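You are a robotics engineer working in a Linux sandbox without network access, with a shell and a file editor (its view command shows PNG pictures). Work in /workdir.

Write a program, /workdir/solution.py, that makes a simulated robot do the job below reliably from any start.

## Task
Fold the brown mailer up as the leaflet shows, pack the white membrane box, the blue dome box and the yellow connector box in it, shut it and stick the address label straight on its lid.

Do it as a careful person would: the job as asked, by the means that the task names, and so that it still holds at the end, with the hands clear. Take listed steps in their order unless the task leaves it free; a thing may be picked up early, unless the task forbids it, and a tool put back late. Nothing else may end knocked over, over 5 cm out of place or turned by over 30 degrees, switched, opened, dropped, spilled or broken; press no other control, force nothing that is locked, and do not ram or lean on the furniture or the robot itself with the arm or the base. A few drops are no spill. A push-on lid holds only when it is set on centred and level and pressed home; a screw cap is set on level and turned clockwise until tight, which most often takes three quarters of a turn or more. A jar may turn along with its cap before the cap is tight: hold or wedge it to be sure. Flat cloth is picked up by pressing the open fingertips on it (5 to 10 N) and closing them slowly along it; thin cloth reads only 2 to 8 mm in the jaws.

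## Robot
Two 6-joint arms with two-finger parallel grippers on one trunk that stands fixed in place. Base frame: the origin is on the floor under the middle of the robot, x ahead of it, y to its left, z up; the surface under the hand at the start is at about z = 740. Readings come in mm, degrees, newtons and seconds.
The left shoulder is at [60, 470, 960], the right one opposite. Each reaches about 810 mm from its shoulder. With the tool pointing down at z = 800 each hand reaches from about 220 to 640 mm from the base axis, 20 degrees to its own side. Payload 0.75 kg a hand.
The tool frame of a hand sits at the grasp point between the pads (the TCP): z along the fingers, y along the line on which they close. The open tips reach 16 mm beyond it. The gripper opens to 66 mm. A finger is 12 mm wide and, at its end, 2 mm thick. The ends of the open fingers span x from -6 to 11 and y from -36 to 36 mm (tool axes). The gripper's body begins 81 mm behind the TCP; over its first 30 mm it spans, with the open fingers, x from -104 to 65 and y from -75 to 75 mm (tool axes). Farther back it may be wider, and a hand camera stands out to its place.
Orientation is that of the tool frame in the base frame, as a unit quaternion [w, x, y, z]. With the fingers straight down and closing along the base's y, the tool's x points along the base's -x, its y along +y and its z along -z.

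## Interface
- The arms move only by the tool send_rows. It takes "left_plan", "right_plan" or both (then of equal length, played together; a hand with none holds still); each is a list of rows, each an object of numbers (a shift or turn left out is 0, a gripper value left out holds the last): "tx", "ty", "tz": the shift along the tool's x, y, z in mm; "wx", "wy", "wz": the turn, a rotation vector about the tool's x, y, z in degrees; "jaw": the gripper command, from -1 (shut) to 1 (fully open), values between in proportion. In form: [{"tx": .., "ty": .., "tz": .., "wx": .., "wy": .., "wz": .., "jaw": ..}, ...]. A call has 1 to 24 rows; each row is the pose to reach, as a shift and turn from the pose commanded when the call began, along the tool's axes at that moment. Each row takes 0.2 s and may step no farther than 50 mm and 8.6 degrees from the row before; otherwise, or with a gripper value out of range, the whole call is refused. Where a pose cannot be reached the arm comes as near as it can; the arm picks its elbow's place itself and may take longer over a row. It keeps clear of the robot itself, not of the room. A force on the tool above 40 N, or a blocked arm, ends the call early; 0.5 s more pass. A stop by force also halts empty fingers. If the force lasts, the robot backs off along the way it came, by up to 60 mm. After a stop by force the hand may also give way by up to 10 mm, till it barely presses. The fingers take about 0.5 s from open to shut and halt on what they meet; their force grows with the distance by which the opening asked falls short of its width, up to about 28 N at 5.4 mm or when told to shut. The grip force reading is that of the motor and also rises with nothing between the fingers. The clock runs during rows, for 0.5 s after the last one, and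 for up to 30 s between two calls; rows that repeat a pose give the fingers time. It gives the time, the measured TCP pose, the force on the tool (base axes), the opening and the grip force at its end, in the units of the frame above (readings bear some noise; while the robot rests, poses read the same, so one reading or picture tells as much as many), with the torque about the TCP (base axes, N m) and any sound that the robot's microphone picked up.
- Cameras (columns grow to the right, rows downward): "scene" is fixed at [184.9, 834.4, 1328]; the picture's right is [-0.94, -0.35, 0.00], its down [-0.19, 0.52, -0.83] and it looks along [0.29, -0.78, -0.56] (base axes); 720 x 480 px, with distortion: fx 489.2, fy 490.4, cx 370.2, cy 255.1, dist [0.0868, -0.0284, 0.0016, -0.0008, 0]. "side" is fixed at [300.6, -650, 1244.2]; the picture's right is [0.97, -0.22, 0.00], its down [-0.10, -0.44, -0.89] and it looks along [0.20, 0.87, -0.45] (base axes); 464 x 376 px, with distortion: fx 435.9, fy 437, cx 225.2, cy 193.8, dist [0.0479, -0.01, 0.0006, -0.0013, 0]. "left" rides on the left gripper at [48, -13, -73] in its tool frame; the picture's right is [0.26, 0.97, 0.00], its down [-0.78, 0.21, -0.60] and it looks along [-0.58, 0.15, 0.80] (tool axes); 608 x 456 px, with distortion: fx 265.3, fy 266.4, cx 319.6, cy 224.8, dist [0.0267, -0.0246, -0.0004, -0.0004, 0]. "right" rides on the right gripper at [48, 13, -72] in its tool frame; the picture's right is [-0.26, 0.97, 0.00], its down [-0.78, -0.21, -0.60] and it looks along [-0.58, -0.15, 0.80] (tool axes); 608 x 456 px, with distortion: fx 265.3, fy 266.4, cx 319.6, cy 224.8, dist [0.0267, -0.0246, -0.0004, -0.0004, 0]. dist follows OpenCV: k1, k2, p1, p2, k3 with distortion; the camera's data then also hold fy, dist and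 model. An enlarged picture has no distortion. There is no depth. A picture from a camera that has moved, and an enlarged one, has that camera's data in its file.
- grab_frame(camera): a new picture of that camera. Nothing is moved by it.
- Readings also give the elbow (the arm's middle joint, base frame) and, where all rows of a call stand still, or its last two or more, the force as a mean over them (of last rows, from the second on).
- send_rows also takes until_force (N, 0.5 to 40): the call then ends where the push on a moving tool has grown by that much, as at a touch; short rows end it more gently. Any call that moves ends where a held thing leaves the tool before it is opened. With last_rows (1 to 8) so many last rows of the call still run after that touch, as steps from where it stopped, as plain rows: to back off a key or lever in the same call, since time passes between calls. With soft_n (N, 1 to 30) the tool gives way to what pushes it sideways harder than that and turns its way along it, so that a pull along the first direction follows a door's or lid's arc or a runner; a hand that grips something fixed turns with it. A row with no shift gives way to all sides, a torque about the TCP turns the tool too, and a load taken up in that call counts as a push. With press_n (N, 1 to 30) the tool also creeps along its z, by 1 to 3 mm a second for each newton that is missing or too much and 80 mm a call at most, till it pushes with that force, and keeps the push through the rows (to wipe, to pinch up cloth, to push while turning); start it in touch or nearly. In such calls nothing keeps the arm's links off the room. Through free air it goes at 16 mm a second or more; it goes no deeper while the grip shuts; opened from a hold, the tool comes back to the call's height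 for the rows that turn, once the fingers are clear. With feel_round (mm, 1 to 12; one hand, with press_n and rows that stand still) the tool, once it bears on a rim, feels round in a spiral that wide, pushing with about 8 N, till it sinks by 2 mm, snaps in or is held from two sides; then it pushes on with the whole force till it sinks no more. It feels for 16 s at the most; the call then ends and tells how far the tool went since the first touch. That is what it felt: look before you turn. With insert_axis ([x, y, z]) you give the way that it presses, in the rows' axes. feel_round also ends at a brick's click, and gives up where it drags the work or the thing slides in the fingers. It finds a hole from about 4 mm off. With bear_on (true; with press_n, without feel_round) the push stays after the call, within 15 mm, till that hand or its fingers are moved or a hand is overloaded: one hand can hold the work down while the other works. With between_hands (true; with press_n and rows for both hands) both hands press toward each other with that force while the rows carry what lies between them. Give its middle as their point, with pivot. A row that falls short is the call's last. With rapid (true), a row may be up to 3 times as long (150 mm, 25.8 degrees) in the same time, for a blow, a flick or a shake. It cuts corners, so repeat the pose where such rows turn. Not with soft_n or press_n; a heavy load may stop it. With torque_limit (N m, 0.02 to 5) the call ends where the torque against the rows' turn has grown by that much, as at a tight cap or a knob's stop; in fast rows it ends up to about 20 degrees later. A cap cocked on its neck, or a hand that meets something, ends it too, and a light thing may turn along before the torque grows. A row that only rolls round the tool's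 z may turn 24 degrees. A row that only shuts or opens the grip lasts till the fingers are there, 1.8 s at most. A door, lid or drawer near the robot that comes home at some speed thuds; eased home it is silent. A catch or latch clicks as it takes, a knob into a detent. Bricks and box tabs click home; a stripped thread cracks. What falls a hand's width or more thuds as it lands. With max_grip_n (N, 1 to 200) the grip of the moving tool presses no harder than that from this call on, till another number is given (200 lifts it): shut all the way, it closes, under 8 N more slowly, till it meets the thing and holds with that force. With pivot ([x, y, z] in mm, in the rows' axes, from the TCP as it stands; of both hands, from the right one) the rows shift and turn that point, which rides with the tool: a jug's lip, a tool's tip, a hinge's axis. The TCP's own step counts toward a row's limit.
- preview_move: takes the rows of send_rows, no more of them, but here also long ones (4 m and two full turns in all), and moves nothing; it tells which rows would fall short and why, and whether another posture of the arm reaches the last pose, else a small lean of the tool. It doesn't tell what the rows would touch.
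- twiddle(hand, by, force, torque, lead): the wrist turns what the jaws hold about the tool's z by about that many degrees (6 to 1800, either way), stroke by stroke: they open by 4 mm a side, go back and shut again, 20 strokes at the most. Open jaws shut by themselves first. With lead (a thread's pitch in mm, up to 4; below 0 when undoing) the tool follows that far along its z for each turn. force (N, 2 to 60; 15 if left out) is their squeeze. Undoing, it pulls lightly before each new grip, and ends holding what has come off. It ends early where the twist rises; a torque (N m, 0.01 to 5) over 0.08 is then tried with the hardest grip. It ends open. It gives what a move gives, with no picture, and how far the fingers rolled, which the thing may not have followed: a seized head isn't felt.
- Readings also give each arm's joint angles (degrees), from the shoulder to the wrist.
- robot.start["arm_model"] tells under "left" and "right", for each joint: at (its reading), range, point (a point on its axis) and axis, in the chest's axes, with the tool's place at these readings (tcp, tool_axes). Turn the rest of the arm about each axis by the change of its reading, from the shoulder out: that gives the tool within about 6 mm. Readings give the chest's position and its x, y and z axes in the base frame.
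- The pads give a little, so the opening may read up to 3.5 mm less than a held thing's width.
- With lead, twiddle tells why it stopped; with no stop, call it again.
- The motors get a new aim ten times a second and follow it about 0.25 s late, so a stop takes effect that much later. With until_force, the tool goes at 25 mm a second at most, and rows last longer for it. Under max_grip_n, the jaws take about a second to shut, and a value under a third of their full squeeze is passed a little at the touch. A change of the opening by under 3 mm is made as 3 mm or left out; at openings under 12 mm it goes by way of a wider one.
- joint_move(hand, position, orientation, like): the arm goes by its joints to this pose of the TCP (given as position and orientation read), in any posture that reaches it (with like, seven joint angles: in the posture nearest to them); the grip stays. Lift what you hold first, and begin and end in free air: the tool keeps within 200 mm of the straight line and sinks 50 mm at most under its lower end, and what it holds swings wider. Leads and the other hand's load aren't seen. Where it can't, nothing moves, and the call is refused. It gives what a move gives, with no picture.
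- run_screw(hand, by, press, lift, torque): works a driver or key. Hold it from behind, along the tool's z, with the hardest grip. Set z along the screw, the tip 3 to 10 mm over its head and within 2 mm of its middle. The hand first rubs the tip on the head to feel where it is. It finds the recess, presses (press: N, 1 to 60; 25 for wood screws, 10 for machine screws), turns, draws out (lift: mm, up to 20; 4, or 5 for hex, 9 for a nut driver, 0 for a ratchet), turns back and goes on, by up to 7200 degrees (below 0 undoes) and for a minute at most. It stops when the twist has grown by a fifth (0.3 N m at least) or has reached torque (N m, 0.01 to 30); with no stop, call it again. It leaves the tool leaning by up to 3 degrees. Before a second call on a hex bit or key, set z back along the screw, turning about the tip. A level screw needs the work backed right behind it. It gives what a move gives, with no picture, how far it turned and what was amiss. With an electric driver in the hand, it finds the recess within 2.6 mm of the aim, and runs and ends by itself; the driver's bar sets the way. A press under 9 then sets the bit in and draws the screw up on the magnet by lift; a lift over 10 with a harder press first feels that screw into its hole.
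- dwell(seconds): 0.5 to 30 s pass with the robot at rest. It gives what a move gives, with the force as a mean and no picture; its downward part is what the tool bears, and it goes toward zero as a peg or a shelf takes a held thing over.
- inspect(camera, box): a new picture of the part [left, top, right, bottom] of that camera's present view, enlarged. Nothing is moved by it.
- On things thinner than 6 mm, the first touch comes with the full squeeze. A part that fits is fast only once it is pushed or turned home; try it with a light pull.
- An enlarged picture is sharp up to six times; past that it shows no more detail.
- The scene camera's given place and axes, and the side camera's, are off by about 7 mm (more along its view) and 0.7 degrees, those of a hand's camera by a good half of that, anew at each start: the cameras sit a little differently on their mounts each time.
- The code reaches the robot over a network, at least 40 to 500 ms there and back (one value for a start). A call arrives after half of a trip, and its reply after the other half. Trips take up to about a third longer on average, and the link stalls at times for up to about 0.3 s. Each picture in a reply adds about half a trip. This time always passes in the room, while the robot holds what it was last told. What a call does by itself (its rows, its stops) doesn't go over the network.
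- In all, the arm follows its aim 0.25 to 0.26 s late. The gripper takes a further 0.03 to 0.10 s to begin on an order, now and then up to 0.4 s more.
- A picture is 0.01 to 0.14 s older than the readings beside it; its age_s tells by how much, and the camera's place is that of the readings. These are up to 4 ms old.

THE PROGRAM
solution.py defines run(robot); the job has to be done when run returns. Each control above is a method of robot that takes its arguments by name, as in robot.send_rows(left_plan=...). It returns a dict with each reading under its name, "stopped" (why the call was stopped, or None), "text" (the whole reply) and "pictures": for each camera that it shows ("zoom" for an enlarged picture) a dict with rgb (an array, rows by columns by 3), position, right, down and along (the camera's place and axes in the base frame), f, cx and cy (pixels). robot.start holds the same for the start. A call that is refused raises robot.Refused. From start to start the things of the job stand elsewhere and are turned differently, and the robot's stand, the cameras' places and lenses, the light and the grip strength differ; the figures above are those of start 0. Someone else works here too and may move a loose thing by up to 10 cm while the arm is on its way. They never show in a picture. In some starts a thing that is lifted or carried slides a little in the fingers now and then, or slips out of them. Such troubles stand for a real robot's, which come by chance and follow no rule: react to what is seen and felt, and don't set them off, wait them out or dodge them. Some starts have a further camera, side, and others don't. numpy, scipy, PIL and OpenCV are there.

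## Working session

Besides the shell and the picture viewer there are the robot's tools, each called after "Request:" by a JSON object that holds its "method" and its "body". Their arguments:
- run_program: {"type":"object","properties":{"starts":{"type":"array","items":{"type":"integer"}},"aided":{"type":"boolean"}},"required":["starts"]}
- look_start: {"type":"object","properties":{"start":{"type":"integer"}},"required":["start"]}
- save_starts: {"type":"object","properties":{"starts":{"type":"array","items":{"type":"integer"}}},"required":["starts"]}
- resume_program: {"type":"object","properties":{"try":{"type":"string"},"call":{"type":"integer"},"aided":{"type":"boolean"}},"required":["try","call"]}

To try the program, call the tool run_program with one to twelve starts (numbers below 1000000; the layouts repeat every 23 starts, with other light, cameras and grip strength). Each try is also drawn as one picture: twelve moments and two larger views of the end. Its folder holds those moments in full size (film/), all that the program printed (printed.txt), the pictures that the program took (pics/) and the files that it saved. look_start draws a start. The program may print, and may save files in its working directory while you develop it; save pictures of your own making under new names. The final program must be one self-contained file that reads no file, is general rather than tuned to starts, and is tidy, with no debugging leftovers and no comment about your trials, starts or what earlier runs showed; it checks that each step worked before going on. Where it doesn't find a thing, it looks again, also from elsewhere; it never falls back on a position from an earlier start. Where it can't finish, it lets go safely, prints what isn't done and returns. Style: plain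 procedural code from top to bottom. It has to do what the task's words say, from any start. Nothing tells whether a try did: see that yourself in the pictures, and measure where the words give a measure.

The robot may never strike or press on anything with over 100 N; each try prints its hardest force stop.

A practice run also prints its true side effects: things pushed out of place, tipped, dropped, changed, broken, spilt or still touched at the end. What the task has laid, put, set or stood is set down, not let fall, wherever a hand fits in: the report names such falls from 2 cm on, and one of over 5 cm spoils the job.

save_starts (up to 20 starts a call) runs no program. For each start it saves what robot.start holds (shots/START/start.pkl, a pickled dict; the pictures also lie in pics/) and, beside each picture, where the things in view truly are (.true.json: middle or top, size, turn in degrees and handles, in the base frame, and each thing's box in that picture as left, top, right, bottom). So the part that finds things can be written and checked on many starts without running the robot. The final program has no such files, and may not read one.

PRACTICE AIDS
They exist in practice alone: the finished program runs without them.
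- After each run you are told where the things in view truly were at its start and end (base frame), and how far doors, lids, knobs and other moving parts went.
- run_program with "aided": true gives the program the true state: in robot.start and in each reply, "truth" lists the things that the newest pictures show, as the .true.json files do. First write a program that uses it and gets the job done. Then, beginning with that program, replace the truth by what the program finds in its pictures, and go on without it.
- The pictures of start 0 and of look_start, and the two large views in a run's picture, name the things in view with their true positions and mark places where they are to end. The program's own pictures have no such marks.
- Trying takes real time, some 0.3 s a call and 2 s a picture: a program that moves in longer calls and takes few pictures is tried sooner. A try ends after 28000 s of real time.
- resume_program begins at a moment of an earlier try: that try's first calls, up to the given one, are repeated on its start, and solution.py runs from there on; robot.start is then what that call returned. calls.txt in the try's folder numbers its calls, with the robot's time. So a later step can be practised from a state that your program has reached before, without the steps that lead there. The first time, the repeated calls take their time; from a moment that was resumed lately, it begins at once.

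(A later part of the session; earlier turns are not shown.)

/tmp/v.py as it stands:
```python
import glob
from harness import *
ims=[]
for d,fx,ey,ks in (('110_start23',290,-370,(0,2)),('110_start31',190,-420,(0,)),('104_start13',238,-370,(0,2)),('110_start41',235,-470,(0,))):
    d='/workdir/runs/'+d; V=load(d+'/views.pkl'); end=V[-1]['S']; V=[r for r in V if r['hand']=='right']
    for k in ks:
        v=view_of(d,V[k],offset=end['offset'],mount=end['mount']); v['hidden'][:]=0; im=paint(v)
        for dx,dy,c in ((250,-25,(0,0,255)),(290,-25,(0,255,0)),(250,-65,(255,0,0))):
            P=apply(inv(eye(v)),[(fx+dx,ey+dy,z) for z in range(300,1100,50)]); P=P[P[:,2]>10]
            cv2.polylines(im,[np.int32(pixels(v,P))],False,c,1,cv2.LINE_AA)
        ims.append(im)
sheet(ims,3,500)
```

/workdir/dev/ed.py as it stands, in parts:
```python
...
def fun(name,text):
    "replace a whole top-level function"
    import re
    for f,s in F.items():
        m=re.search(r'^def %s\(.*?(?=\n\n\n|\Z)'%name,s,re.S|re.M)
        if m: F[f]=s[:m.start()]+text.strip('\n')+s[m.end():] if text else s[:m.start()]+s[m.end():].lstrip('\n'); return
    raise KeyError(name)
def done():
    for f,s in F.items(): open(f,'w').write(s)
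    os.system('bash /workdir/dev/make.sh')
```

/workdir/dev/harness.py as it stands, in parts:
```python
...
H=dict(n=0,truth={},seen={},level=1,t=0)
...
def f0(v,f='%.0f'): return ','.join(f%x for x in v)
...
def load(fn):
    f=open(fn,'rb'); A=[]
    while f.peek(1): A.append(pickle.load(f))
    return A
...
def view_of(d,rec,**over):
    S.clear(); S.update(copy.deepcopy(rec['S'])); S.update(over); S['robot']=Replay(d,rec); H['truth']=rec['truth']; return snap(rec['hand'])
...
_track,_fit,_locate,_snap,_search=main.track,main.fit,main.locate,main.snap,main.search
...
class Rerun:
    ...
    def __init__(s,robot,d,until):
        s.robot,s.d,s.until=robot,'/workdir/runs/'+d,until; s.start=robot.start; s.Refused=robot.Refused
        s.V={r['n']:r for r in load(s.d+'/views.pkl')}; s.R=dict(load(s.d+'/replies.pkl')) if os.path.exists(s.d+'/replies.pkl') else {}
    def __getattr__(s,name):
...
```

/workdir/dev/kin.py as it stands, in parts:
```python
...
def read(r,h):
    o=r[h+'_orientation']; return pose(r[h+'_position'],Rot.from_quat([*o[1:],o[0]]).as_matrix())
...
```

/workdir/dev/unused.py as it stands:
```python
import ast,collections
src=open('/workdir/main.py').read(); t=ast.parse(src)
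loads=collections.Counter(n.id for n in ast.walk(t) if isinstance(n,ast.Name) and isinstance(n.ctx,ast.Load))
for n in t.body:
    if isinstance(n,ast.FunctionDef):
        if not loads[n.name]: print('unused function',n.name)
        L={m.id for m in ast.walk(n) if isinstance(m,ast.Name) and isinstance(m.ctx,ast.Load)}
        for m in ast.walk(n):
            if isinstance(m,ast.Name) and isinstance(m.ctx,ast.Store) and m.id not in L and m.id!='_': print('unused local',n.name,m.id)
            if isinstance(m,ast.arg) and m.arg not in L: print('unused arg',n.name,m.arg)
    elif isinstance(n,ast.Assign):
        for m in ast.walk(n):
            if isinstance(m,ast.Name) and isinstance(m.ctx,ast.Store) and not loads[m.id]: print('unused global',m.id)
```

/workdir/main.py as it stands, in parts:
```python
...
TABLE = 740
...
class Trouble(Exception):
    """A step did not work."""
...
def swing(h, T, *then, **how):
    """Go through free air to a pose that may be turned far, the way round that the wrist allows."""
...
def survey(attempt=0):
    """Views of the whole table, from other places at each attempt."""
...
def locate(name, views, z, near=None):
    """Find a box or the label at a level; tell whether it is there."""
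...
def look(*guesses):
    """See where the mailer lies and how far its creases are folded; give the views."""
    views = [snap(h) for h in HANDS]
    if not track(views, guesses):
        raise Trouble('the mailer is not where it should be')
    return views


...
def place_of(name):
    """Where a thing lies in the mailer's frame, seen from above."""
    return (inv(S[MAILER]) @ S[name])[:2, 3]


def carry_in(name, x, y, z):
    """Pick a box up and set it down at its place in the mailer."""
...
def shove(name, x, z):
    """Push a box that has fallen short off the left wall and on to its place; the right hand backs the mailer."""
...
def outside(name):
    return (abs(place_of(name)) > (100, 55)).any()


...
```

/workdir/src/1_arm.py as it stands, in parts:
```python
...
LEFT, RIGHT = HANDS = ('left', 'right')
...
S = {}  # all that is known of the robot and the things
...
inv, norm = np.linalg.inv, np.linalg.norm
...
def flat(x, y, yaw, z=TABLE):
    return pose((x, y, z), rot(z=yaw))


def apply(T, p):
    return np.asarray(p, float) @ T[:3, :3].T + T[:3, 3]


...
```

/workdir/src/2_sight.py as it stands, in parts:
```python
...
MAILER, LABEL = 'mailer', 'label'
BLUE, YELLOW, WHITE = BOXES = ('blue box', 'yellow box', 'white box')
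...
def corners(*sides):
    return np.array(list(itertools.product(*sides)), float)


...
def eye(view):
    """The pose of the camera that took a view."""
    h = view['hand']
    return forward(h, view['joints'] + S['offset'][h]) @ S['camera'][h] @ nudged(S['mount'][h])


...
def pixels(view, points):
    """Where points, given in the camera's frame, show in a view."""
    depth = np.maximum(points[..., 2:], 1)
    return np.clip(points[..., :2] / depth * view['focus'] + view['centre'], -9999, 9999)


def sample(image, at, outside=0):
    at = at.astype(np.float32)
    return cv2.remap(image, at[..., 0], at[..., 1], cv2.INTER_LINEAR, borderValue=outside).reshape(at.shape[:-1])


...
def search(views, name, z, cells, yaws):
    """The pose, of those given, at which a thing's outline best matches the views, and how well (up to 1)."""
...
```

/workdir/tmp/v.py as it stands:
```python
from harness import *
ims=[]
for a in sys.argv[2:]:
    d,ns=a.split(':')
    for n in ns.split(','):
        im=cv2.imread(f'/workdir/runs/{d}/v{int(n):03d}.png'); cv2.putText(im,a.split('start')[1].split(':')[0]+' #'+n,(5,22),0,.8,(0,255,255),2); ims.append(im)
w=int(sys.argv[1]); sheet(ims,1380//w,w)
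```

```bash
cd /workdir; for s in 2016 2021; do echo "--- $s"; grep -B2 -A7 'DROP white' runs/120_start$s/full.txt | cut -c1-170; done; grep -E '^#58[7-9]' runs/120_start2016/full.txt | cut -c1-200; dev/py /workdir/tmp/v.py 456 120_start2016:573,574 120_start2013:541; for s in 79 80; do tail -n +2 runs/114_start$s/calls.txt | awk '{printf "%s", substr($4,1,1)}' | tail -c 290; echo; done;  tail -n +2 runs/114_start78/calls.txt | awk '{printf "%s", substr($4,1,1)}' | tail -c 200
```

```text
--- 2016
#538 776 stay:785>send:234 l-91,-8,81 e2,-0,1 w64/0 
#539 777 stay:785>send:234 l-94,-8,80 e-0,-0,0 w55/16 
DROP white box -93 -107,-6,48,0,61
#540 778 carry_in:1480>send:234 l-18,-2,70 e0,-2,2 w55/16 F-4,5,4 370,37,741,-88,0 lid=-34
#541 780 carry_in:1482>send:234 l-18,2,14 e0,2,0 w55/14 383,7,745,-85,4 lw=72
#542 782 stay:785>send:234 l-19,1,12 e-1,1,-2 w61/0 386,8,742,-87,1 lw=74
#543 783 carry_in:1484>send:234 l-17,-10,85 e1,0,-0 w61/0 386,8,741,-87,0
#544 784 pack:1520>send:234 l-78,-19,120 e2,1,-0 w64/0 
#546 pack:1521 LOOK 0.93/353 was -21.9,102.9,-2.3 is -0.3,1.1,0.3 lbe=89+10 lfe=89+8 li=97-7 lt=82+11 lw=74+13 ri=98-8 rt=82+9
#546 pack:1521 white box LOST 0.24 0.00/0 468,104,-60 103.0,-60.9,29.9
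--- 2021
#532 655 stay:785>send:234 l-93,-8,79 e1,-0,-1 w64/0 370,110,741,-90,0
#533 656 stay:785>send:234 l-93,-8,80 e1,0,0 w55/14 
DROP white box -94 -106,-9,48,0,61
#534 658 carry_in:1480>send:234 l-16,0,70 e2,0,2 w55/14 F-4,3,5 377,35,742,-89,0 back=89 lid=-33
#535 660 carry_in:1482>send:234 l-16,17,32 e2,17,18 w55/14 F1,2,17 404,10,763,-80,27 lid=-1 lt=85 lw=63
#536 662 stay:785>send:234 l-20,-3,12 e-2,-3,-2 w60/0 417,-2,790,-54,89 lid=2 lw=72
#537 663 carry_in:1484>send:234 l-19,-9,82 e-1,1,-3 w63/0 
#538 664 pack:1520>send:234 l-81,-18,119 e-1,2,-1 w63/0 
#540 pack:1521 LOST 0.35/116 was -47.6,113.3,-35.7 is -47.6,113.3,-35.7 lbe=89+22 lfe=89+10 li=94-4 lt=85+11 lw=72+18
#540 TROUBLE the mailer is not where it should be pack:1521 look:744
#587 834 shove:1497>send:234 l-158,-7,130 e2,1,-0 w66/0 
#588 837 shove:1498>send:234 r112,-1,45 e13,7,21 w0/0  STOP r8 force 40 N
#589 838 shove:1498>send:234 l-162,-9,127 e-2,-1,-3 w66/0 r111,10,47 e12,18,23 w0/0  STOP r1 force 48 N
sssssdssssssssssssggssssjssggsssssssggsssssdssssssssssssggssssggsssssdsssggsssssgsssssssggjsggsjsggssggssggsgsssssggsssssggssggssggssggssssssssssggssggssggssggssssssssssggsgsssssggsssssggsgsssssggsssssggssggssssssggsssssssssssssssssdsssggssgsspssssssssggsgsssssssssssssssssssssgggssssssssss
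ssssssssssggjsggsssssdssssssssssssggssssjssggsssssssggsssssdssssssssssssggssssggsssssdsssggsssssgsssssggsssssggssggssggssggssssssssssggsgsssssggssjsggsjsggssggssggsgsssssssgsssssggsssssggsgsssssggsssssggssggssssssggsssssssssssssssssdsssggssgsspssssssssggsgsssssssssssssssssssssgggssssssssss
ssssggssssjssggsssssssggsssssdssssssssssssggssssggsssssdsssggsssssgsssssggsssssggsgsssssggsssssggsgsssssggsssssggssggssssssggsssssssssssssssssdsssggssgsspssssssssggsgsssssssssssssssssssssgggssssssssss
```

View /workdir/tmp/a.png

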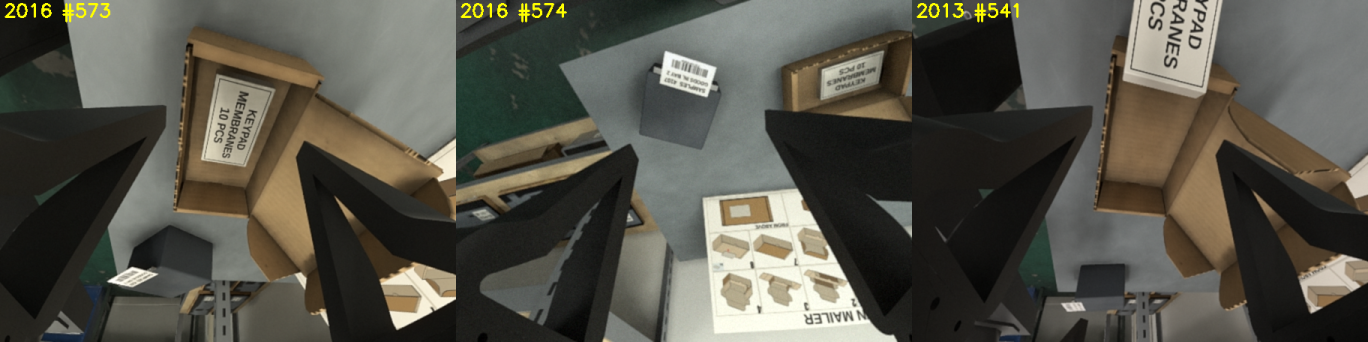

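```bash
cd /workdir; grep -hE 'pack:[0-9]+ white box' runs/112_*/out.txt runs/120_*/out.txt | grep -vE 'pack:(1523)' | awk '{printf "%s %s %s | ", $5,$6,$7}'; echo; grep -hE 'pack:1521 (blue|yellow) box' runs/120_start{69,72,201[3-7],2020,2022}/out.txt | awk '{printf "%s %s %s %s | ", substr($3,1,1),$5,$6,$7}'; echo
cat > tmp/w.py <<'E'
from harness import *
import glob
ims=[];C=[]
for d in sorted(glob.glob('/workdir/runs/120_*')+glob.glob('/workdir/runs/112_*')):
    V=load(d+'/views.pkl')
    for i,r in enumerate(V):
        w,m=r['truth'].get(WHITE),r['truth'].get(MAILER)
        if r['hand']==LEFT and r['where'].startswith('pack') and 'look' in r['where'] and w and m and norm(np.subtract(w[:2],m[:2]))<45 and w[4]<2:
            v=view_of(d,r); T=flat(w[0],w[1],w[3],743); T=S.get('bias',np.eye(4))@T
            def col(p): 
                at=pixels(v,apply(inv(eye(v)),p)); c=np.array([sample(v['log'][...,k].copy(),at[None])[0] for k in range(3)]).T-S['grey'][LEFT]; r_,g,b=np.percentile(c,70,axis=0); return '%.2f %.2f %.2f'%((r_+g+b)/3,r_-b,g-(r_+b)/2)
            print(d[-9:],r['n'],'white',col(apply(T,corners(range(-40,41,8),range(-20,21,8),(16,)))),'| card',col(apply(S[MAILER],corners(range(55,80,8),range(-20,21,8),(3,)))))
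            C.append((d,r['n'])); break
pickle.dump(C,open('/workdir/tmp/whites.pkl','wb'))
E
dev/py /workdir/tmp/w.py
```

```text
ok 0.44 0.94/59 | LOST 0.37 0.44/28 | ok 0.86 0.98/116 | ok 0.59 0.87/55 | ok 0.53 0.84/53 | ok 0.55 0.89/56 | LOST 0.45 0.36/31 | LOST 0.66 0.31/46 | ok 0.54 0.84/53 | ok 0.42 0.90/57 | ok 0.47 0.86/54 | ok 0.67 0.97/61 | ok 0.50 0.76/48 | ok 0.68 0.88/105 | ok 0.47 0.76/48 | ok 0.75 0.93/107 | ok 0.57 0.79/50 | LOST 0.54 0.19/16 | LOST 0.53 0.28/62 | ok 0.48 0.89/56 | ok 0.58 0.83/52 | ok 0.60 0.51/32 | LOST 0.65 0.37/62 | ok 0.63 0.90/57 | LOST 0.45 0.36/30 | ok 0.68 0.97/61 | ok 0.58 0.87/55 | ok 0.52 0.95/60 | LOST 0.24 0.00/0 | LOST 0.28 0.48/49 | ok 0.53 0.56/35 | LOST 0.28 0.73/46 | ok 0.43 0.84/53 | LOST 0.26 0.00/0 | ok 0.52 0.73/46 | ok 0.49 0.60/51 | ok 0.63 0.84/53 | LOST 0.26 0.00/0 | LOST 0.35 0.78/49 | ok 0.46 0.89/56 | LOST 0.26 0.00/0 | LOST 0.39 0.76/48 | ok 0.46 0.90/57 | ok 0.52 0.48/30 | LOST 0.32 0.79/50 | ok 0.49 0.92/58 | LOST 0.32 0.48/30 | ok 0.50 0.92/58 | 
b ok 0.86 0.86/68 | y ok 0.88 0.72/50 | b ok 0.86 0.97/77 | y ok 0.94 0.78/54 | b ok 0.87 0.97/77 | y ok 0.88 0.97/67 | b ok 0.84 0.82/65 | y ok 0.96 0.83/57 | b ok 0.84 0.63/50 | y ok 0.89 0.70/48 | b ok 0.83 0.96/76 | y ok 0.90 0.83/57 | b ok 0.86 0.97/77 | y ok 0.60 0.58/28 | y ok 0.94 0.88/61 | b ok 0.86 0.70/55 | y ok 0.91 0.77/53 | 
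start2013 579 white 0.38 0.15 0.00 | card -0.17 0.52 0.03
start2014 526 white 0.36 0.14 0.01 | card -0.19 0.51 0.04
start2015 551 white 0.31 0.14 0.00 | card -0.19 0.49 0.03
start2016 573 white 0.19 0.13 -0.00 | card -0.31 0.49 0.03
start2017 593 white 0.18 0.14 0.00 | card -0.30 0.49 0.03
start2018 563 white 0.17 0.16 0.00 | card -0.42 0.49 0.03
start2020 622 white 0.31 0.16 0.00 | card -0.27 0.50 0.02
start2022 547 white 0.15 0.14 0.00 | card -0.41 0.49 0.03
start2023 571 white 0.24 0.14 0.00 | card -0.31 0.49 0.02
0_start69 573 white 0.21 0.16 0.00 | card -0.28 0.50 0.03
0_start72 538 white 0.22 0.13 0.01 | card -0.35 0.49 0.03
```

```bash
cd /workdir; for s in 2018 2023; do grep -E 'pack:152[13] yellow' runs/120_start$s/out.txt | head -5 | cut -c1-100; done;  grep -E 'pack:152[13] yellow' runs/120_start2020/out.txt
cat > tmp/w.py <<'E'
from harness import *
import glob,harness
R={}
for d in sorted(glob.glob('/workdir/runs/120_*')+glob.glob('/workdir/runs/112_*')):
    V=load(d+'/views.pkl'); ns=[int(l.split()[0][1:])-1 for l in open(d+'/out.txt') if re.search(r'pack:\d+ white box',l)]
    for r in V:
        w,m=r['truth'].get(WHITE),r['truth'].get(MAILER)
        if r['hand']==LEFT and r['where'].startswith('pack') and 'survey' not in r['where'] and (r['n'] in ns or r['n']-1 in ns):
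            v=view_of(d,r); o=[]
            for k in (0,.12,.18):
                H['fits']=[]; ok=harness._locate(WHITE,[{**v,'log':v['log']+k}],743,S[MAILER]); f=H['fits'][-1]
                o.append('%s %.2f %.2f %s'%('ok' if ok else '--',H['score'],f['share'],f0((inv(S[MAILER])@f['pose'])[:2,3])))
            print(d[-4:],f0([*apply(inv(flat(m[0],m[1],m[3])),w[:3])[:2],w[4]]) if w and m else None,*o,sep=' | ')
E
dev/py /workdir/tmp/w.py
```

```text
#656 pack:1521 yellow box ok 0.47 0.46/32 356,171,-178 0.3,-13.5,-6.2
#668 pack:1523 yellow box ok 0.64 0.41/40 358,184,173 2.1,-1.3,-15.7
#679 pack:1521 yellow box LOST 0.44 0.16/11 359,180,-176 0.4,-7.1,-3.1
#691 pack:1523 yellow box ok 0.60 0.54/51 361,190,-173 2.2,3.4,-0.1
#702 pack:1521 yellow box ok 0.43 0.45/31 365,172,-178 1.1,-15.4,-3.2
#628 pack:1521 yellow box ok 0.66 0.48/33 353,186,-178 -0.6,3.9,0.3
#640 pack:1523 yellow box ok 0.82 0.79/70 355,182,-175 1.5,-0.1,2.9
#652 pack:1521 yellow box ok 0.84 0.55/38 354,171,-178 -0.4,2.3,-2.2
#664 pack:1523 yellow box ok 0.81 0.85/97 354,169,-175 0.2,0.1,0.7
#676 pack:1521 yellow box ok 0.83 0.55/38 353,171,-176 0.1,2.0,-0.9
#655 pack:1521 yellow box ok 0.60 0.58/28 356,205,2 -1.2,1.0,-0.4
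#667 pack:1523 yellow box ok 0.84 0.97/93 357,201,-177 0.1,-3.1,0.7
#691 pack:1521 yellow box ok 0.94 0.88/61 372,124,-179 1.0,-3.4,-0.8
2013 | -125,-12,38 | -- 0.45 0.36 -96,11 | ok 0.51 0.46 -91,12 | ok 0.53 0.46 -91,12
2013 | -20,-0,0 | ok 0.68 0.97 -21,-3 | ok 0.81 0.97 -21,-3 | ok 0.84 0.97 -21,-3
2014 | -20,0,0 | ok 0.58 0.87 -22,-1 | ok 0.75 0.97 -22,-1 | ok 0.81 0.97 -22,-1
2015 | -20,1,0 | ok 0.52 0.95 -23,-0 | ok 0.71 0.97 -23,-0 | ok 0.78 0.97 -23,0
2016 | -158,-13,0 | ok 0.51 0.75 -58,-0 | ok 0.71 0.90 -57,-0 | ok 0.76 0.95 -57,0
2016 | -19,1,0 | -- 0.28 0.48 -21,-0 | ok 0.56 0.83 -22,-1 | ok 0.69 0.97 -22,-1
2017 | -44,-10,31 | ok 0.53 0.56 -50,1 | ok 0.61 0.56 -50,1 | ok 0.64 0.57 -50,1
2017 | -23,-8,0 | -- 0.28 0.73 -27,-3 | ok 0.51 0.95 -27,-3 | ok 0.60 0.97 -26,-3
2017 | -9,-7,0 | ok 0.43 0.84 -11,-5 | ok 0.68 0.97 -10,-5 | ok 0.76 0.97 -10,-5
2018 | -20,0,0 | -- 0.26 0.00 2,121 | ok 0.47 0.78 -20,-0 | ok 0.59 0.86 -20,0
2018 | -8,6,0 | ok 0.52 0.73 -12,4 | ok 0.74 0.94 -11,4 | ok 0.80 0.97 -11,4
2020 | -128,-13,37 | ok 0.49 0.60 -93,8 | ok 0.52 0.60 -93,8 | ok 0.52 0.60 -93,8
2020 | -20,1,0 | ok 0.63 0.84 -21,-4 | ok 0.79 0.97 -21,-4 | ok 0.83 0.97 -21,-4
2022 | -22,0,0 | -- 0.26 0.00 -0,124 | ok 0.53 0.84 -24,-3 | ok 0.64 0.89 -24,-3
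2022 | -10,2,0 | -- 0.35 0.78 -12,-1 | ok 0.67 0.95 -11,-1 | ok 0.77 0.95 -11,-1
2022 | -10,3,0 | ok 0.46 0.89 -12,0 | ok 0.74 0.95 -12,0 | ok 0.80 0.97 -12,0
2023 | -157,-4,0 | -- 0.26 0.00 4,125 | -- 0.26 0.00 4,125 | -- 0.26 0.00 4,125
2023 | -21,0,0 | -- 0.39 0.76 -24,-4 | ok 0.63 0.94 -24,-4 | ok 0.71 0.97 -23,-4
2023 | -10,2,0 | ok 0.46 0.90 -14,1 | ok 0.71 0.95 -13,1 | ok 0.79 0.95 -13,1
rt69 | -123,-10,40 | ok 0.52 0.48 -88,11 | ok 0.51 0.48 -88,11 | ok 0.51 0.48 -88,7
rt69 | -20,1,0 | -- 0.32 0.79 -23,-1 | ok 0.58 0.95 -22,-1 | ok 0.70 0.95 -22,-1
rt69 | -6,4,0 | ok 0.49 0.92 -12,1 | ok 0.71 0.95 -11,2 | ok 0.79 0.97 -11,2
rt72 | -18,0,0 | -- 0.32 0.48 -1,-3 | ok 0.60 0.94 -20,-2 | ok 0.70 0.97 -20,-2
rt72 | -9,4,0 | ok 0.50 0.92 -12,3 | ok 0.73 0.95 -11,3 | ok 0.80 0.97 -11,3
```

```bash
cd /workdir; grep -n "def pack" -A75 src/3_job.py
```

```text
754:def pack(name, x, y, z):
755-    on_table = outside(name)
756-    for _ in range(6):
757-        if on_table:
758-            carry_in(name, x, y, z)
759-        else:
760-            shove(name, x, z)
761-        swing(LEFT, at(LEFT, (80, -20, 120), (.1, -.1, 1), -Y), jaw=66)
762-        if locate(name, look()[:1], TABLE + z, S[MAILER]) and (abs(place_of(name) - (x, y)) < (9, 24)).all():
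763-            return
764-        on_table = locate(name, survey(), TABLE) and outside(name)
765-    raise Trouble(f'the {name} does not get into the mailer')
766-
767-
768-def tuck_in():
769-    """Bend the tuck flap in between the fingers and carry the lid forward until the flap is behind the front wall.
770-
771-    The flap is bent no farther than need be: its spring is what keeps the lid shut.
772-    """
773-    def crimp(y, inside, outside, tilt):
774-        return on(LEFT, 'lid', lid, (35, y, inside), (.2, 1, tilt), Z, (inside + outside) / 2)
775-
776-    def ridge(angle):
777-        angles = {'back': 90, 'lid': angle, 'tuck': 118}
778-        a = spot('lid', angles, (33, 191 - np.interp(angle, (-30, 40), (16, 28)), -1.5))
779-        d = spot('tuck', angles, (33, 217, -1.5)) - a
780-        return at(LEFT, a + d / 2, (.2, unit(d)[2], -unit(d)[1]), d), norm(d)
781-
782-    swing(LEFT, up(beside(LEFT), 60), grip=200)
783-    clamp(RIGHT)
784-    bring(RIGHT, 364, 100, -79)
785-    look()
786-    lid = {name: S['angles'][name] for name in ('back', 'lid')}
787-    swing(LEFT, back(crimp(228, 8, 28, .55), 25), crimp(228, 8, 28, .55), jaw=36)
788-    for y, inside, outside, tilt in ((211, 20, 18, .45), (194, 25, 18, .3), (179, 25, 16, .2)):
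789-        move(LEFT, crimp(y, inside, outside, tilt), jaw=inside + outside, speed=40, push=force(0, -1, -2))
790-    for angle in (-20, 0):
791-        T, width = ridge(angle)
792-        move(LEFT, T, jaw=width, speed=30, push=-4 * Z)
793-    unclamp(RIGHT)
794-    stand_by()
795-    S['angles'].update(lid=75, tuck=95)
796-    for part in ((15, 30), (45, 58), (66, 72)):
797-        move(LEFT, *[ridge(angle)[0] for angle in part], speed=40, turn=35, push=-2 * Z)
798-    move(LEFT, on_lid(74, 25, 33), jaw=33, speed=30, turn=30)
799-    move(LEFT, on_lid(77, 8), jaw=36, speed=30, turn=30)
800-
801-
802-def on_lid(angle, tilt=0, width=36):
803-    p = spot('lid', {'back': 90, 'lid': angle}, (30, 163, -1.5))
804-    return at(LEFT, p, (.1, -sin(tilt), cos(tilt)), -Y, -width / 2)
805-
806-
807-def check_lid():
808-    swing(LEFT, at(LEFT, (220, 0, 90), (.4, 0, 1), -Y), jaw=66)
809-    look({'lid': 55}, {'lid': 75})
810-    if S['angles']['lid'] < 82:
811-        raise Trouble('the lid springs open')
812-
813-
814-def shut():
815-    if S['angles']['lid'] < 10:
816-        tuck_in()
817-    elif S['angles']['lid'] > 64:
818-        swing(LEFT, up(on_lid(70), 60), on_lid(70), jaw=36)
819-    else:
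820-        raise Trouble('the tuck flap has missed the front wall')
821-    move(LEFT, on_lid(82), on_lid(91), speed=30, turn=30)
822-    stay(LEFT, 3, push=-18 * Z)
823-    S['angles'].update(lid=90, tuck=90)
824-    wait(3)
825-    lift_off(LEFT)
826-    check_lid()
827-
828-
829-# ---------------------------------------------------------------- the label
```

```bash
cd /workdir; cat dev/ed.py; cat dev/py; cat dev/make.sh; cat dev/s.sh; cat tmp/w.py; ls; diff <(cat solution.py) main.py | wc -l
```

```text
"tiny editor for src/*.py:  from ed import *; rep(a,b); done()"
import glob,os
F={f:open(f).read() for f in sorted(glob.glob('/workdir/src/[0-9]*.py'))}
def rep(a,b):
    n=sum(s.count(a) for s in F.values()); assert n==1,(n,a)
    for f in F: F[f]=F[f].replace(a,b)
def fun(name,text):
    "replace a whole top-level function"
    import re
    for f,s in F.items():
        m=re.search(r'^def %s\(.*?(?=\n\n\n|\Z)'%name,s,re.S|re.M)
        if m: F[f]=s[:m.start()]+text.strip('\n')+s[m.end():] if text else s[:m.start()]+s[m.end():].lstrip('\n'); return
    raise KeyError(name)
def done():
    for f,s in F.items(): open(f,'w').write(s)
    os.system('bash /workdir/dev/make.sh')
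cd /workdir/dev; PYTHONPATH=/workdir/dev:$PYTHONPATH python3 "$@"
cd /workdir; python3 - <<'P'
import glob
open('main.py','w').write('\n\n\n'.join(open(f).read().strip('\n') for f in sorted(glob.glob('src/[0-9]*.py')))+'\n')
P
# summary of the last (or given) run: troubles, lost looks, last step
cd /workdir; n=${1:-$(ls runs | tail -1 | cut -d_ -f1)}; for d in runs/${n}_*; do echo "## ${d#runs/} $(grep '^==' $d/out.txt | tail -1 | cut -c4-) / $(tail -1 $d/out.txt)"; grep -E "TROUBLE|LOST|FAIL|GAVE" $d/out.txt | cut -c1-150 | head -${2:-7}; done
from harness import *
import glob,harness
R={}
for d in sorted(glob.glob('/workdir/runs/120_*')+glob.glob('/workdir/runs/112_*')):
    V=load(d+'/views.pkl'); ns=[int(l.split()[0][1:])-1 for l in open(d+'/out.txt') if re.search(r'pack:\d+ white box',l)]
    for r in V:
        w,m=r['truth'].get(WHITE),r['truth'].get(MAILER)
        if r['hand']==LEFT and r['where'].startswith('pack') and 'survey' not in r['where'] and (r['n'] in ns or r['n']-1 in ns):
            v=view_of(d,r); o=[]
            for k in (0,.12,.18):
                H['fits']=[]; ok=harness._locate(WHITE,[{**v,'log':v['log']+k}],743,S[MAILER]); f=H['fits'][-1]
                o.append('%s %.2f %.2f %s'%('ok' if ok else '--',H['score'],f['share'],f0((inv(S[MAILER])@f['pose'])[:2,3])))
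            print(d[-4:],f0([*apply(inv(flat(m[0],m[1],m[3])),w[:3])[:2],w[4]]) if w and m else None,*o,sep=' | ')
__pycache__
dev
main.py
pics
runs
shots
solution.py
src
start0
tmp
85
```

```bash
cd /workdir; sed -n 665,753p src/3_job.py; grep -n "def locate" -A48 src/2_sight.py; grep -n "def tint" -A32 src/2_sight.py; grep -n "^STEPS" -A90 src/3_job.py
```

```text
    clamp(LEFT, -20)
    fold_wing(RIGHT)
    swing(RIGHT, at(RIGHT, (130, -40, 150), (0, -.3, 1), X))
    unclamp(LEFT)


def left_wing():
    swing(LEFT, at(LEFT, (150, -20, 170), (.2, -.15, 1), X))
    clamp(RIGHT)
    bring(RIGHT, 368, 60)
    fold_wing(LEFT)


def fold_tuck():
    """Fold the tuck flap forward while leaning the lid back, out of the way of the packing."""
    def held(lid, tuck, out=14):
        return on(LEFT, 'tuck', {'back': wall, 'lid': lid, 'tuck': tuck}, (40, 191 + out, 0), (.2, 1, 0))

    swing(LEFT, up(beside(LEFT), 70), jaw=44)
    clamp(RIGHT)
    bring(RIGHT, 367, 110)
    for _ in range(3):
        look({'lid': 0, 'tuck': 15})
        wall, lid, tuck = (S['angles'][name] for name in ('back', 'lid', 'tuck'))
        if lid < -25 and tuck > 45:
            unclamp(RIGHT)
            stand_by()
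            return
        move(LEFT, held(lid, tuck / 2, 65), jaw=44)
        move(LEFT, held(lid, tuck / 2), speed=100)
        stay(LEFT, 3, jaw=0)
        S['angles'].update(lid=-36, tuck=60)
        move(LEFT, held(-14, 25), held(-30, 50), turn=40, speed=60, push=force(0, 1.5, -2))
        move(LEFT, held(-48, 80), held(-66, 110), turn=40, speed=60)
        wait(4)
        move(LEFT, held(-50, 85), held(-36, 60), push=SLACK)
        stay(LEFT, jaw=30)
        move(LEFT, held(-36, 60, 70), up(beside(LEFT), 70))
    raise Trouble('the tuck flap does not stay folded')


def place_of(name):
    """Where a thing lies in the mailer's frame, seen from above."""
    return (inv(S[MAILER]) @ S[name])[:2, 3]


def carry_in(name, x, y, z):
    """Pick a box up and set it down at its place in the mailer."""
    def hand(x, y, z):
        return at(LEFT, (-x, y, z), Z, -Y if name == WHITE else X)

    pick(name)
    rise(LEFT, 28)
    swing(LEFT, hand(-190, -10, 36))
    look()
    if holds(name):
        move(LEFT, hand(-180, -8, 80), hand(x, -8, 80), hand(x, y, 68), speed=150)
    if holds(name):
        move(LEFT, hand(x, y, max(z + 6.5, 14)), speed=50)  # the fingers fit no lower between the walls
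        stay(LEFT, 3, jaw=SHAPES[name]['width'] + 7)
        move(LEFT, hand(x, y, 68), hand(x, -10, 85), speed=120)
    S['taken'].clear()


def shove(name, x, z):
    """Push a box that has fallen short off the left wall and on to its place; the right hand backs the mailer."""
    def hand(x, z):
        return at(LEFT, (-x, -8, z), (max(x / 230, -.35), -.22, 1), X)

    def backing(x, z):
        return at(RIGHT, (x, -8, z), (.7, 0, 1), Y)

    end = x - SHAPES[name]['length' if name == WHITE else 'width'] / 2 - 3
    swing(LEFT, hand(-160, 130))
    swing(RIGHT, backing(170, 150), backing(115, 40), backing(99, 24), jaw=0)
    move(LEFT, hand(-160, 56), jaw=0)
    move(LEFT, hand(-70, 56), hand(-81, 56), hand(-81, z + 9), speed=50)
    move(LEFT, hand(-67, z + 9), speed=20)
    if tip(LEFT)[2, 3] < TABLE + z + 13:  # the finger is behind the box, not on it
        move(LEFT, hand(end, z + 9), speed=50)
    rise(LEFT, 80 - z)
    swing(RIGHT, backing(170, 150))
    stand_by()


def outside(name):
    return (abs(place_of(name)) > (100, 55)).any()


394:def locate(name, views, z, near=None):
395-    """Find a box or the label at a level; tell whether it is there."""
396-    cells = MAP[..., 1] < -60 if name == LABEL else ~around(S[LABEL], 100)
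397-    T, score = search(views, name, z, cells if near is None else around(near, 130), range(-180, 0, 4))
398-    found = fit(views, name, T, {}, (10, 10, .5, .3, .3, 8), {}, (10, 6, 4, 3))
399-    if score < .4 or found['share'] < .4 or found['hits'] < 20:
400-        return False
401-    S[name] = level(found['pose'], z)
402-    return True
403-
404-
405-def find(name, z):
406-    if not any(locate(name, survey(attempt), z) for attempt in range(3)):
407-        raise Trouble(f'the {name} is nowhere to be seen')
408-
409-
410-def track(views, guesses):
411-    """Update the mailer's pose and creases from the views; each guess names creases that may stand otherwise."""
412-    def attempt(T, guess, leeways=(24, 16, 10, 6, 4, 3)):
413-        found = fit(views, MAILER, T, {**S['angles'], **guess}, (20, 20, .5, .3, .3, 6), loose, leeways)
414-        return dict(found, score=found['share'] * (found['hits'] > 30) - .02 * bool(guess))
415-
416-    def best(attempts):
417-        return max(attempts, key=lambda found: found['score'])
418-
419-    loose = {name: 25 if any(name in guess for guess in guesses) else 5 for name in S['angles']}
420-    found = best(attempt(S[MAILER], guess) for guess in ({}, *guesses))
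421-    if found['score'] < .65:
422-        shifts = corners((-70, 0, 70), (-70, 0, 70), (-12, 12))
423-        moved = best(attempt(S[MAILER] @ flat(*shift, 0), {}, (50, 40, 30, 20, 10, 5)) for shift in shifts)
424-        found = best(attempt(level(moved['pose'], TABLE), guess) for guess in ({}, *guesses))
425-    if found['score'] < .65:
426-        return False
427-    S[MAILER], S['angles'] = level(found['pose'], TABLE), found['angles']
428-    return True
429-
430-
431-def look(*guesses):
432-    """See where the mailer lies and how far its creases are folded; give the views."""
433-    views = [snap(h) for h in HANDS]
434-    if not track(views, guesses):
435-        raise Trouble('the mailer is not where it should be')
436-    return views
437-
438-
439-def look_afresh():
440-    """Find the mailer from high above, however its creases may stand."""
441-    guesses = [{name: angle} for name in S['angles'] for angle in (0, 45, 90)]
442-    for bearing in (0, 25, -25):
146:def tint(view, colour):
147-    """For each pixel, above 0 where it has the colour and about -1 on the bare table."""
148-    if colour not in view:
149-        r, g, b = np.moveaxis(view['log'] - S['grey'][view['hand']], -1, 0)
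150-        warm, green, light = r - b, g - (r + b) / 2, (r + g + b) / 3
151-        if colour == 'brown':
152-            score = np.minimum(warm, .75) / .3 - 1 - 12 * np.maximum(green - .16, 0)
153-        elif colour == 'yellow':
154-            score = np.minimum(green / .15, warm / .42) - 1
155-        elif colour == 'blue':
156-            score = np.minimum(b - g, g - r) / .11 - 1
157-        elif colour == 'white':
158-            score = light / .2 - 1 - 10 * np.maximum(np.hypot(warm - .1, 2 * green) - .2, 0)
159-            score = cv2.morphologyEx(score, cv2.MORPH_CLOSE, np.ones((5, 5)))  # closes the print
160-        else:
161-            grey = np.maximum(np.hypot(warm, 2 * green) / .18, abs(light) / .4)
162-            mat = np.maximum(np.hypot(warm + .42, 2 * green - .52) / .25, abs(light + .2) / .4)
163-            score = 1 - np.minimum(grey, mat)
164-        view[colour] = np.clip(score, -1.2, 1.5).astype(np.float32)
165-    return view[colour]
166-
167-
168-def chart(views, image_of, z):
169-    """A map of the level z: the mean of what the views show there, and 0 where none does."""
170-    total, count = 0, 0
171-    for view in views:
172-        at = pixels(view, apply(inv(eye(view)), np.dstack([MAP, np.full(MAP.shape[:2], z)])))
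173-        seen = sample(view['hidden'], at, 1) == 0
174-        total, count = total + seen * sample(image_of(view), at), count + seen
175-    return np.float32(total / np.maximum(count, 1))
176-
177-
178-def balance(view):
921:STEPS = [('find the things', take_stock),
922-         ('make room', clear_table),
923-         ('lay the blank ready', lay_ready),
924-         ('raise its edges', raise_edges),
925-         ('fold the back wall up', back_wall),
926-         ('fold the front wall up and the right ears in', fold_ears, RIGHT),
927-         ('crease the right side', crease_side, RIGHT),
928-         ('fold the left ears in', fold_ears, LEFT),
929-         ('crease the left side', crease_side, LEFT),
930-         ('lock the left side', left_side),
931-         ('lock the right side', right_side),
932-         ('fold the right wing', right_wing),
933-         ('fold the left wing', left_wing),
934-         ('fold the tuck flap', fold_tuck),
935-         ('pack the white box', pack, WHITE, -18, 0, 3),
936-         ('pack the blue box', pack, BLUE, 11, 7, 19),
937-         ('pack the yellow box', pack, YELLOW, -41, 6, 19),
938-         ('shut the lid', shut),
939-         ('lay the label on the lid', lay_label),
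940-         ('press it on', press_label)]
941-
942-
943-def begin(robot):
944-    S.clear()
945-    S.update(robot=robot, reply=robot.start, adrift=set(HANDS), command={}, grey={}, angles={},
946-             holder=None, taken={}, clicks=0)
947-    for key, size in (('offset', 6), ('mount', 6), ('bloom', 1), ('way', 6), ('push', 3)):
948-        S[key] = {h: np.zeros(size) for h in HANDS}
949-    S['goal'] = {h: tip(h) for h in HANDS}
950-    S['camera'] = {h: inv(tip(h)) @ stated(robot.start['pictures'][h]) for h in HANDS}
951-
952-
953-def stand_clear():
954-    """Put back what is carried, let go of the mailer and lift both hands away."""
955-    for h in sorted(HANDS, key=lambda h: h == S['holder']):
956-        with suppress(Trouble):
957-            if h in S['taken']:
958-                rise(h, max(S['taken'][h][2, 3] + 90 - S['goal'][h][2, 3], 0))
959-                swing(h, up(S['taken'][h], 90))
960-                move(h, S['taken'][h], speed=60)
961-        with suppress(Trouble):
962-            stay(h, 1, push=SLACK)
963-            move(h, back(S['goal'][h], 5), jaw=opening(h) + 20, speed=10, grip=200)
964-            move(h, back(S['goal'][h], 50), speed=100)
965-            rise(h, max(TABLE + 230 - S['goal'][h][2, 3], 0))
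966-        with suppress(Trouble):
967-            swing(h, overhead(h, 330, 330), jaw=66)
968-    S.update(holder=None, taken={})
969-
970-
971-def carry_out(do, arguments):
972-    """Do a step, starting it afresh after trouble; give the trouble that remains, if any."""
973-    for attempt in range(3):
974-        try:
975-            if attempt and do is not take_stock:
976-                look_afresh()
977-            return do(*arguments)
978-        except (Trouble, S['robot'].Refused) as error:
979-            trouble = error
980-            stand_clear()
981-    return trouble
982-
983-
984-def run(robot):
985-    begin(robot)
986-    for number, (_, do, *arguments) in enumerate(STEPS):
987-        trouble = carry_out(do, arguments)
988-        if trouble:
989-            print(f'Gave up: {trouble}. Not done:', ', '.join(what for what, *_ in STEPS[number:]))
990-            return
991-    stand_clear()
```

```bash
cd /workdir; grep -n "tint(" src/*.py; grep -n "^def match" -A50 src/2_sight.py; grep -n "^def snap" -A20 src/2_sight.py; grep -n "^SHAPES" -A14 src/2_sight.py
```

```text
src/2_sight.py:146:def tint(view, colour):
src/2_sight.py:196:    image = chart(views, lambda view: np.clip(2 * tint(view, model['colour']), -1, 1), z + model['thickness'])
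src/2_sight.py:234:    shade = np.where(sample(view['hidden'], rays, 1) > 0, np.nan, sample(tint(view, model['colour']), rays))
src/3_job.py:179:    bare = cv2.medianBlur(chart(views, lambda view: tint(view, 'bare'), TABLE), 5) > -.2
212:def match(view, name, T, angles, leeway):
213-    """Pair the points of a thing's silhouette with the nearest edges of its colour in a view.
214-
215-    Gives the points, their panels, the edges' pixels and normals, and how many points were in view.
216-    """
217-    model = SHAPES[name]
218-    placed = inv(eye(view)) @ T @ np.array(list(frames(angles, name).values()))
219-    mask = cover(view, [apply(F, [(x, y, z) for x, y in panel[3] for z in (0, model['thickness'])])
220-                        for F, panel in zip(placed, model['panels'].values())])
221-    F, points = placed[model['part']], model['rim'].copy()
222-    to_eye = inv(placed)[model['part'], :3, 3] - points
223-    points[:, 2] = model['thickness'] * ((to_eye[:, 2] > 0) != ((to_eye * model['out']).sum(1) > 0))
224-    there = np.einsum('nij,nj->ni', F[:, :3, :3], points) + F[:, :3, 3]
225-    at = pixels(view, there)
226-    along = pixels(view, there + np.einsum('nij,nj->ni', F[:, :3, :3], np.cross((0, 0, .1), model['out']))) - at
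227-    normal = along[:, ::-1] * (-1, 1) * np.sign(to_eye[:, 2:]) / (norm(along, axis=1, keepdims=True) + 1e-9)
228-    probes = at[:, None] + np.array([-3, 2, 4])[:, None] * normal[:, None]
229-    shown = (there[:, 2] > 20) & ~sample(view['hidden'], probes, 1).any(1) & (sample(mask, probes)[:, 1:] < .5).all(1)
230-    if name == WHITE:  # its sides are as grey as the table
231-        shown &= points[:, 2] > 0
232-    steps = np.arange(-leeway - 2, leeway + 2.1, .5)
233-    rays = at[:, None] + steps[:, None] * normal[:, None]
234-    shade = np.where(sample(view['hidden'], rays, 1) > 0, np.nan, sample(tint(view, model['colour']), rays))
235-    drop = np.nan_to_num((shade[:, :-6] - shade[:, 6:]) * (shade[:, :-6] > -.3) * (shade[:, 6:] < .3))
236-    steps = steps[3:-3]
237-    peak = (np.minimum(drop, 1.2) + .1 * drop - .5 * abs(steps) / leeway).argmax(1)
238-    drop *= abs(steps - steps[peak][:, None]) < 4
239-    weight = np.maximum(drop - .6 * drop.max(1, keepdims=True), 0)
240-    edge = at + normal * (weight @ steps / (weight.sum(1) + 1e-9))[:, None]
241-    good = shown & (drop.max(1) > .7)
242-    return points[good], model['part'][good], edge[good], normal[good], shown.sum()
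243-
244-
245-def misses(view, pairs, placed, shift=0):
246-    """By how many pixels paired points miss their edges, with the panels in these frames."""
247-    points, part, edge, normal, _ = pairs
248-    F = (inv(eye(view)) @ placed)[part]
249-    at = pixels(view, np.einsum('nij,nj->ni', F[:, :3, :3], points) + F[:, :3, 3])
250-    return ((at + shift - edge) * normal).sum(1) + S['bloom'][view['hand']]
251-
252-
253-def improve(miss_of, x, spread, scale):
254-    """A robust Gauss-Newton step on numbers that are expected within their spread of 0."""
255-    miss = miss_of(x)
256-    J = np.array([miss_of(x + d) - miss for d in np.diag(spread) / 1000]).T * 1000
257-    change = np.zeros(len(x))
258-    for _ in range(6):
259-        weight = 1 / (scale ** 2 + (miss + J @ change) ** 2)
260-        change = -inv(J.T * weight @ J + np.eye(len(x))) @ (J.T * weight @ miss + x / spread)
261-    return x + change * spread
262-
123:def snap(h):
124-    """A view from a hand's camera, with the pixels that the robot itself hides."""
125-    shot = S['robot'].grab_frame(camera=h)['pictures'][h]
126-    focus, centre = (shot['f'], shot.get('fy', shot['f'])), (shot['cx'], shot['cy'])
127-    K = np.array([[focus[0], 0, centre[0]], [0, focus[1], centre[1]], [0, 0, 1]])
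128-    rgb = cv2.undistort(np.float32(shot['rgb']), K, np.array(shot.get('dist', np.zeros(5)), float))
129-    view = dict(hand=h, joints=inverse(h, stated(shot) @ inv(S['camera'][h]), joints(h)),
130-                focus=focus, centre=centre, log=np.log(cv2.GaussianBlur(rgb, (0, 0), .7) + 10))
131-    solids = []
132-    for g in HANDS:
133-        upper, fore, tcp = (inv(eye(view)) @ T for T in links(g, joints(g) + S['offset'][g]))
134-        solids += [apply(tcp, (FINGER + (0, opening(g) / 2, 0)) * (1, s, 1)) for s in (-1, 1)]
135-        if g == LEFT and g in S['taken']:
136-            solids.append(apply(tcp, corners((-50, 58), (-opening(g) / 2, opening(g) / 2), (3, 22))))
137-        if g != h:
138-            solids += [apply(tcp, part) for part in GRIPPER + [corners((20, 72), (-28, 28), (-66, -100))]]
139-            solids += [apply(fore, corners((-40, 340), (-40, 40), (-30, 30))),
140-                       apply(upper, corners((-40, 90), (-45, 45), (-130, 330)))]
141-    view['hidden'] = cover(view, solids)
142-    view['hidden'][:4] = view['hidden'][-4:] = view['hidden'][:, :4] = view['hidden'][:, -4:] = 1
143-    return view
54:SHAPES = {MAILER: shape(mailer_panels(), 3, 'brown', 5), LABEL: block(76, 44, .3, 'white'),
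55-          BLUE: block(62, 36, 16, 'blue'), YELLOW: block(56, 30, 16, 'yellow'), WHITE: block(100, 56, 16, 'white')}
56-
57-
58-def frames(angles, name=MAILER):
59-    """The frame of each panel with the creases folded by these angles."""
60-    found = {}
61-    for panel, (parent, point, axis, _) in SHAPES[name]['panels'].items():
62-        found[panel] = np.eye(4)
63-        if parent:
64-            R = rot(*np.multiply(axis, angles.get(panel, 0)))
65-            found[panel] = found[parent] @ pose(point - R @ point, R)
66-    return found
67-
68-
```

```bash
cd /workdir; cat > tmp/e.py <<'E'
from ed import *
fun('pack', '''
def pack(name, x, y, z):
    on_table = outside(name)
    for leeway in (11, 14, 17, 20, 22, 22):  # a box that has tumbled in may lie a little beside its place
        if on_table:
            carry_in(name, x, y, z)
        else:
            shove(name, x, z)
        swing(LEFT, at(LEFT, (80, -20, 120), (.1, -.1, 1), -Y), jaw=66)
        view = look()[0]
        view['log'] += .18  # the walls shade the inside
        if locate(name, [view], TABLE + z, S[MAILER]) and (abs(place_of(name) - (x, y)) < (leeway, 24)).all():
            return
        on_table = locate(name, survey(), TABLE) and outside(name)
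    raise Trouble(f'the {name} does not get into the mailer')
''')
done()
E
dev/py /workdir/tmp/e.py; awk 'length>120' main.py; python3 dev/unused.py; python3 -c "import ast;ast.parse(open('main.py').read())"; cp main.py solution.py; cp main.py dev/main121.py
```

```text
unused function run
```

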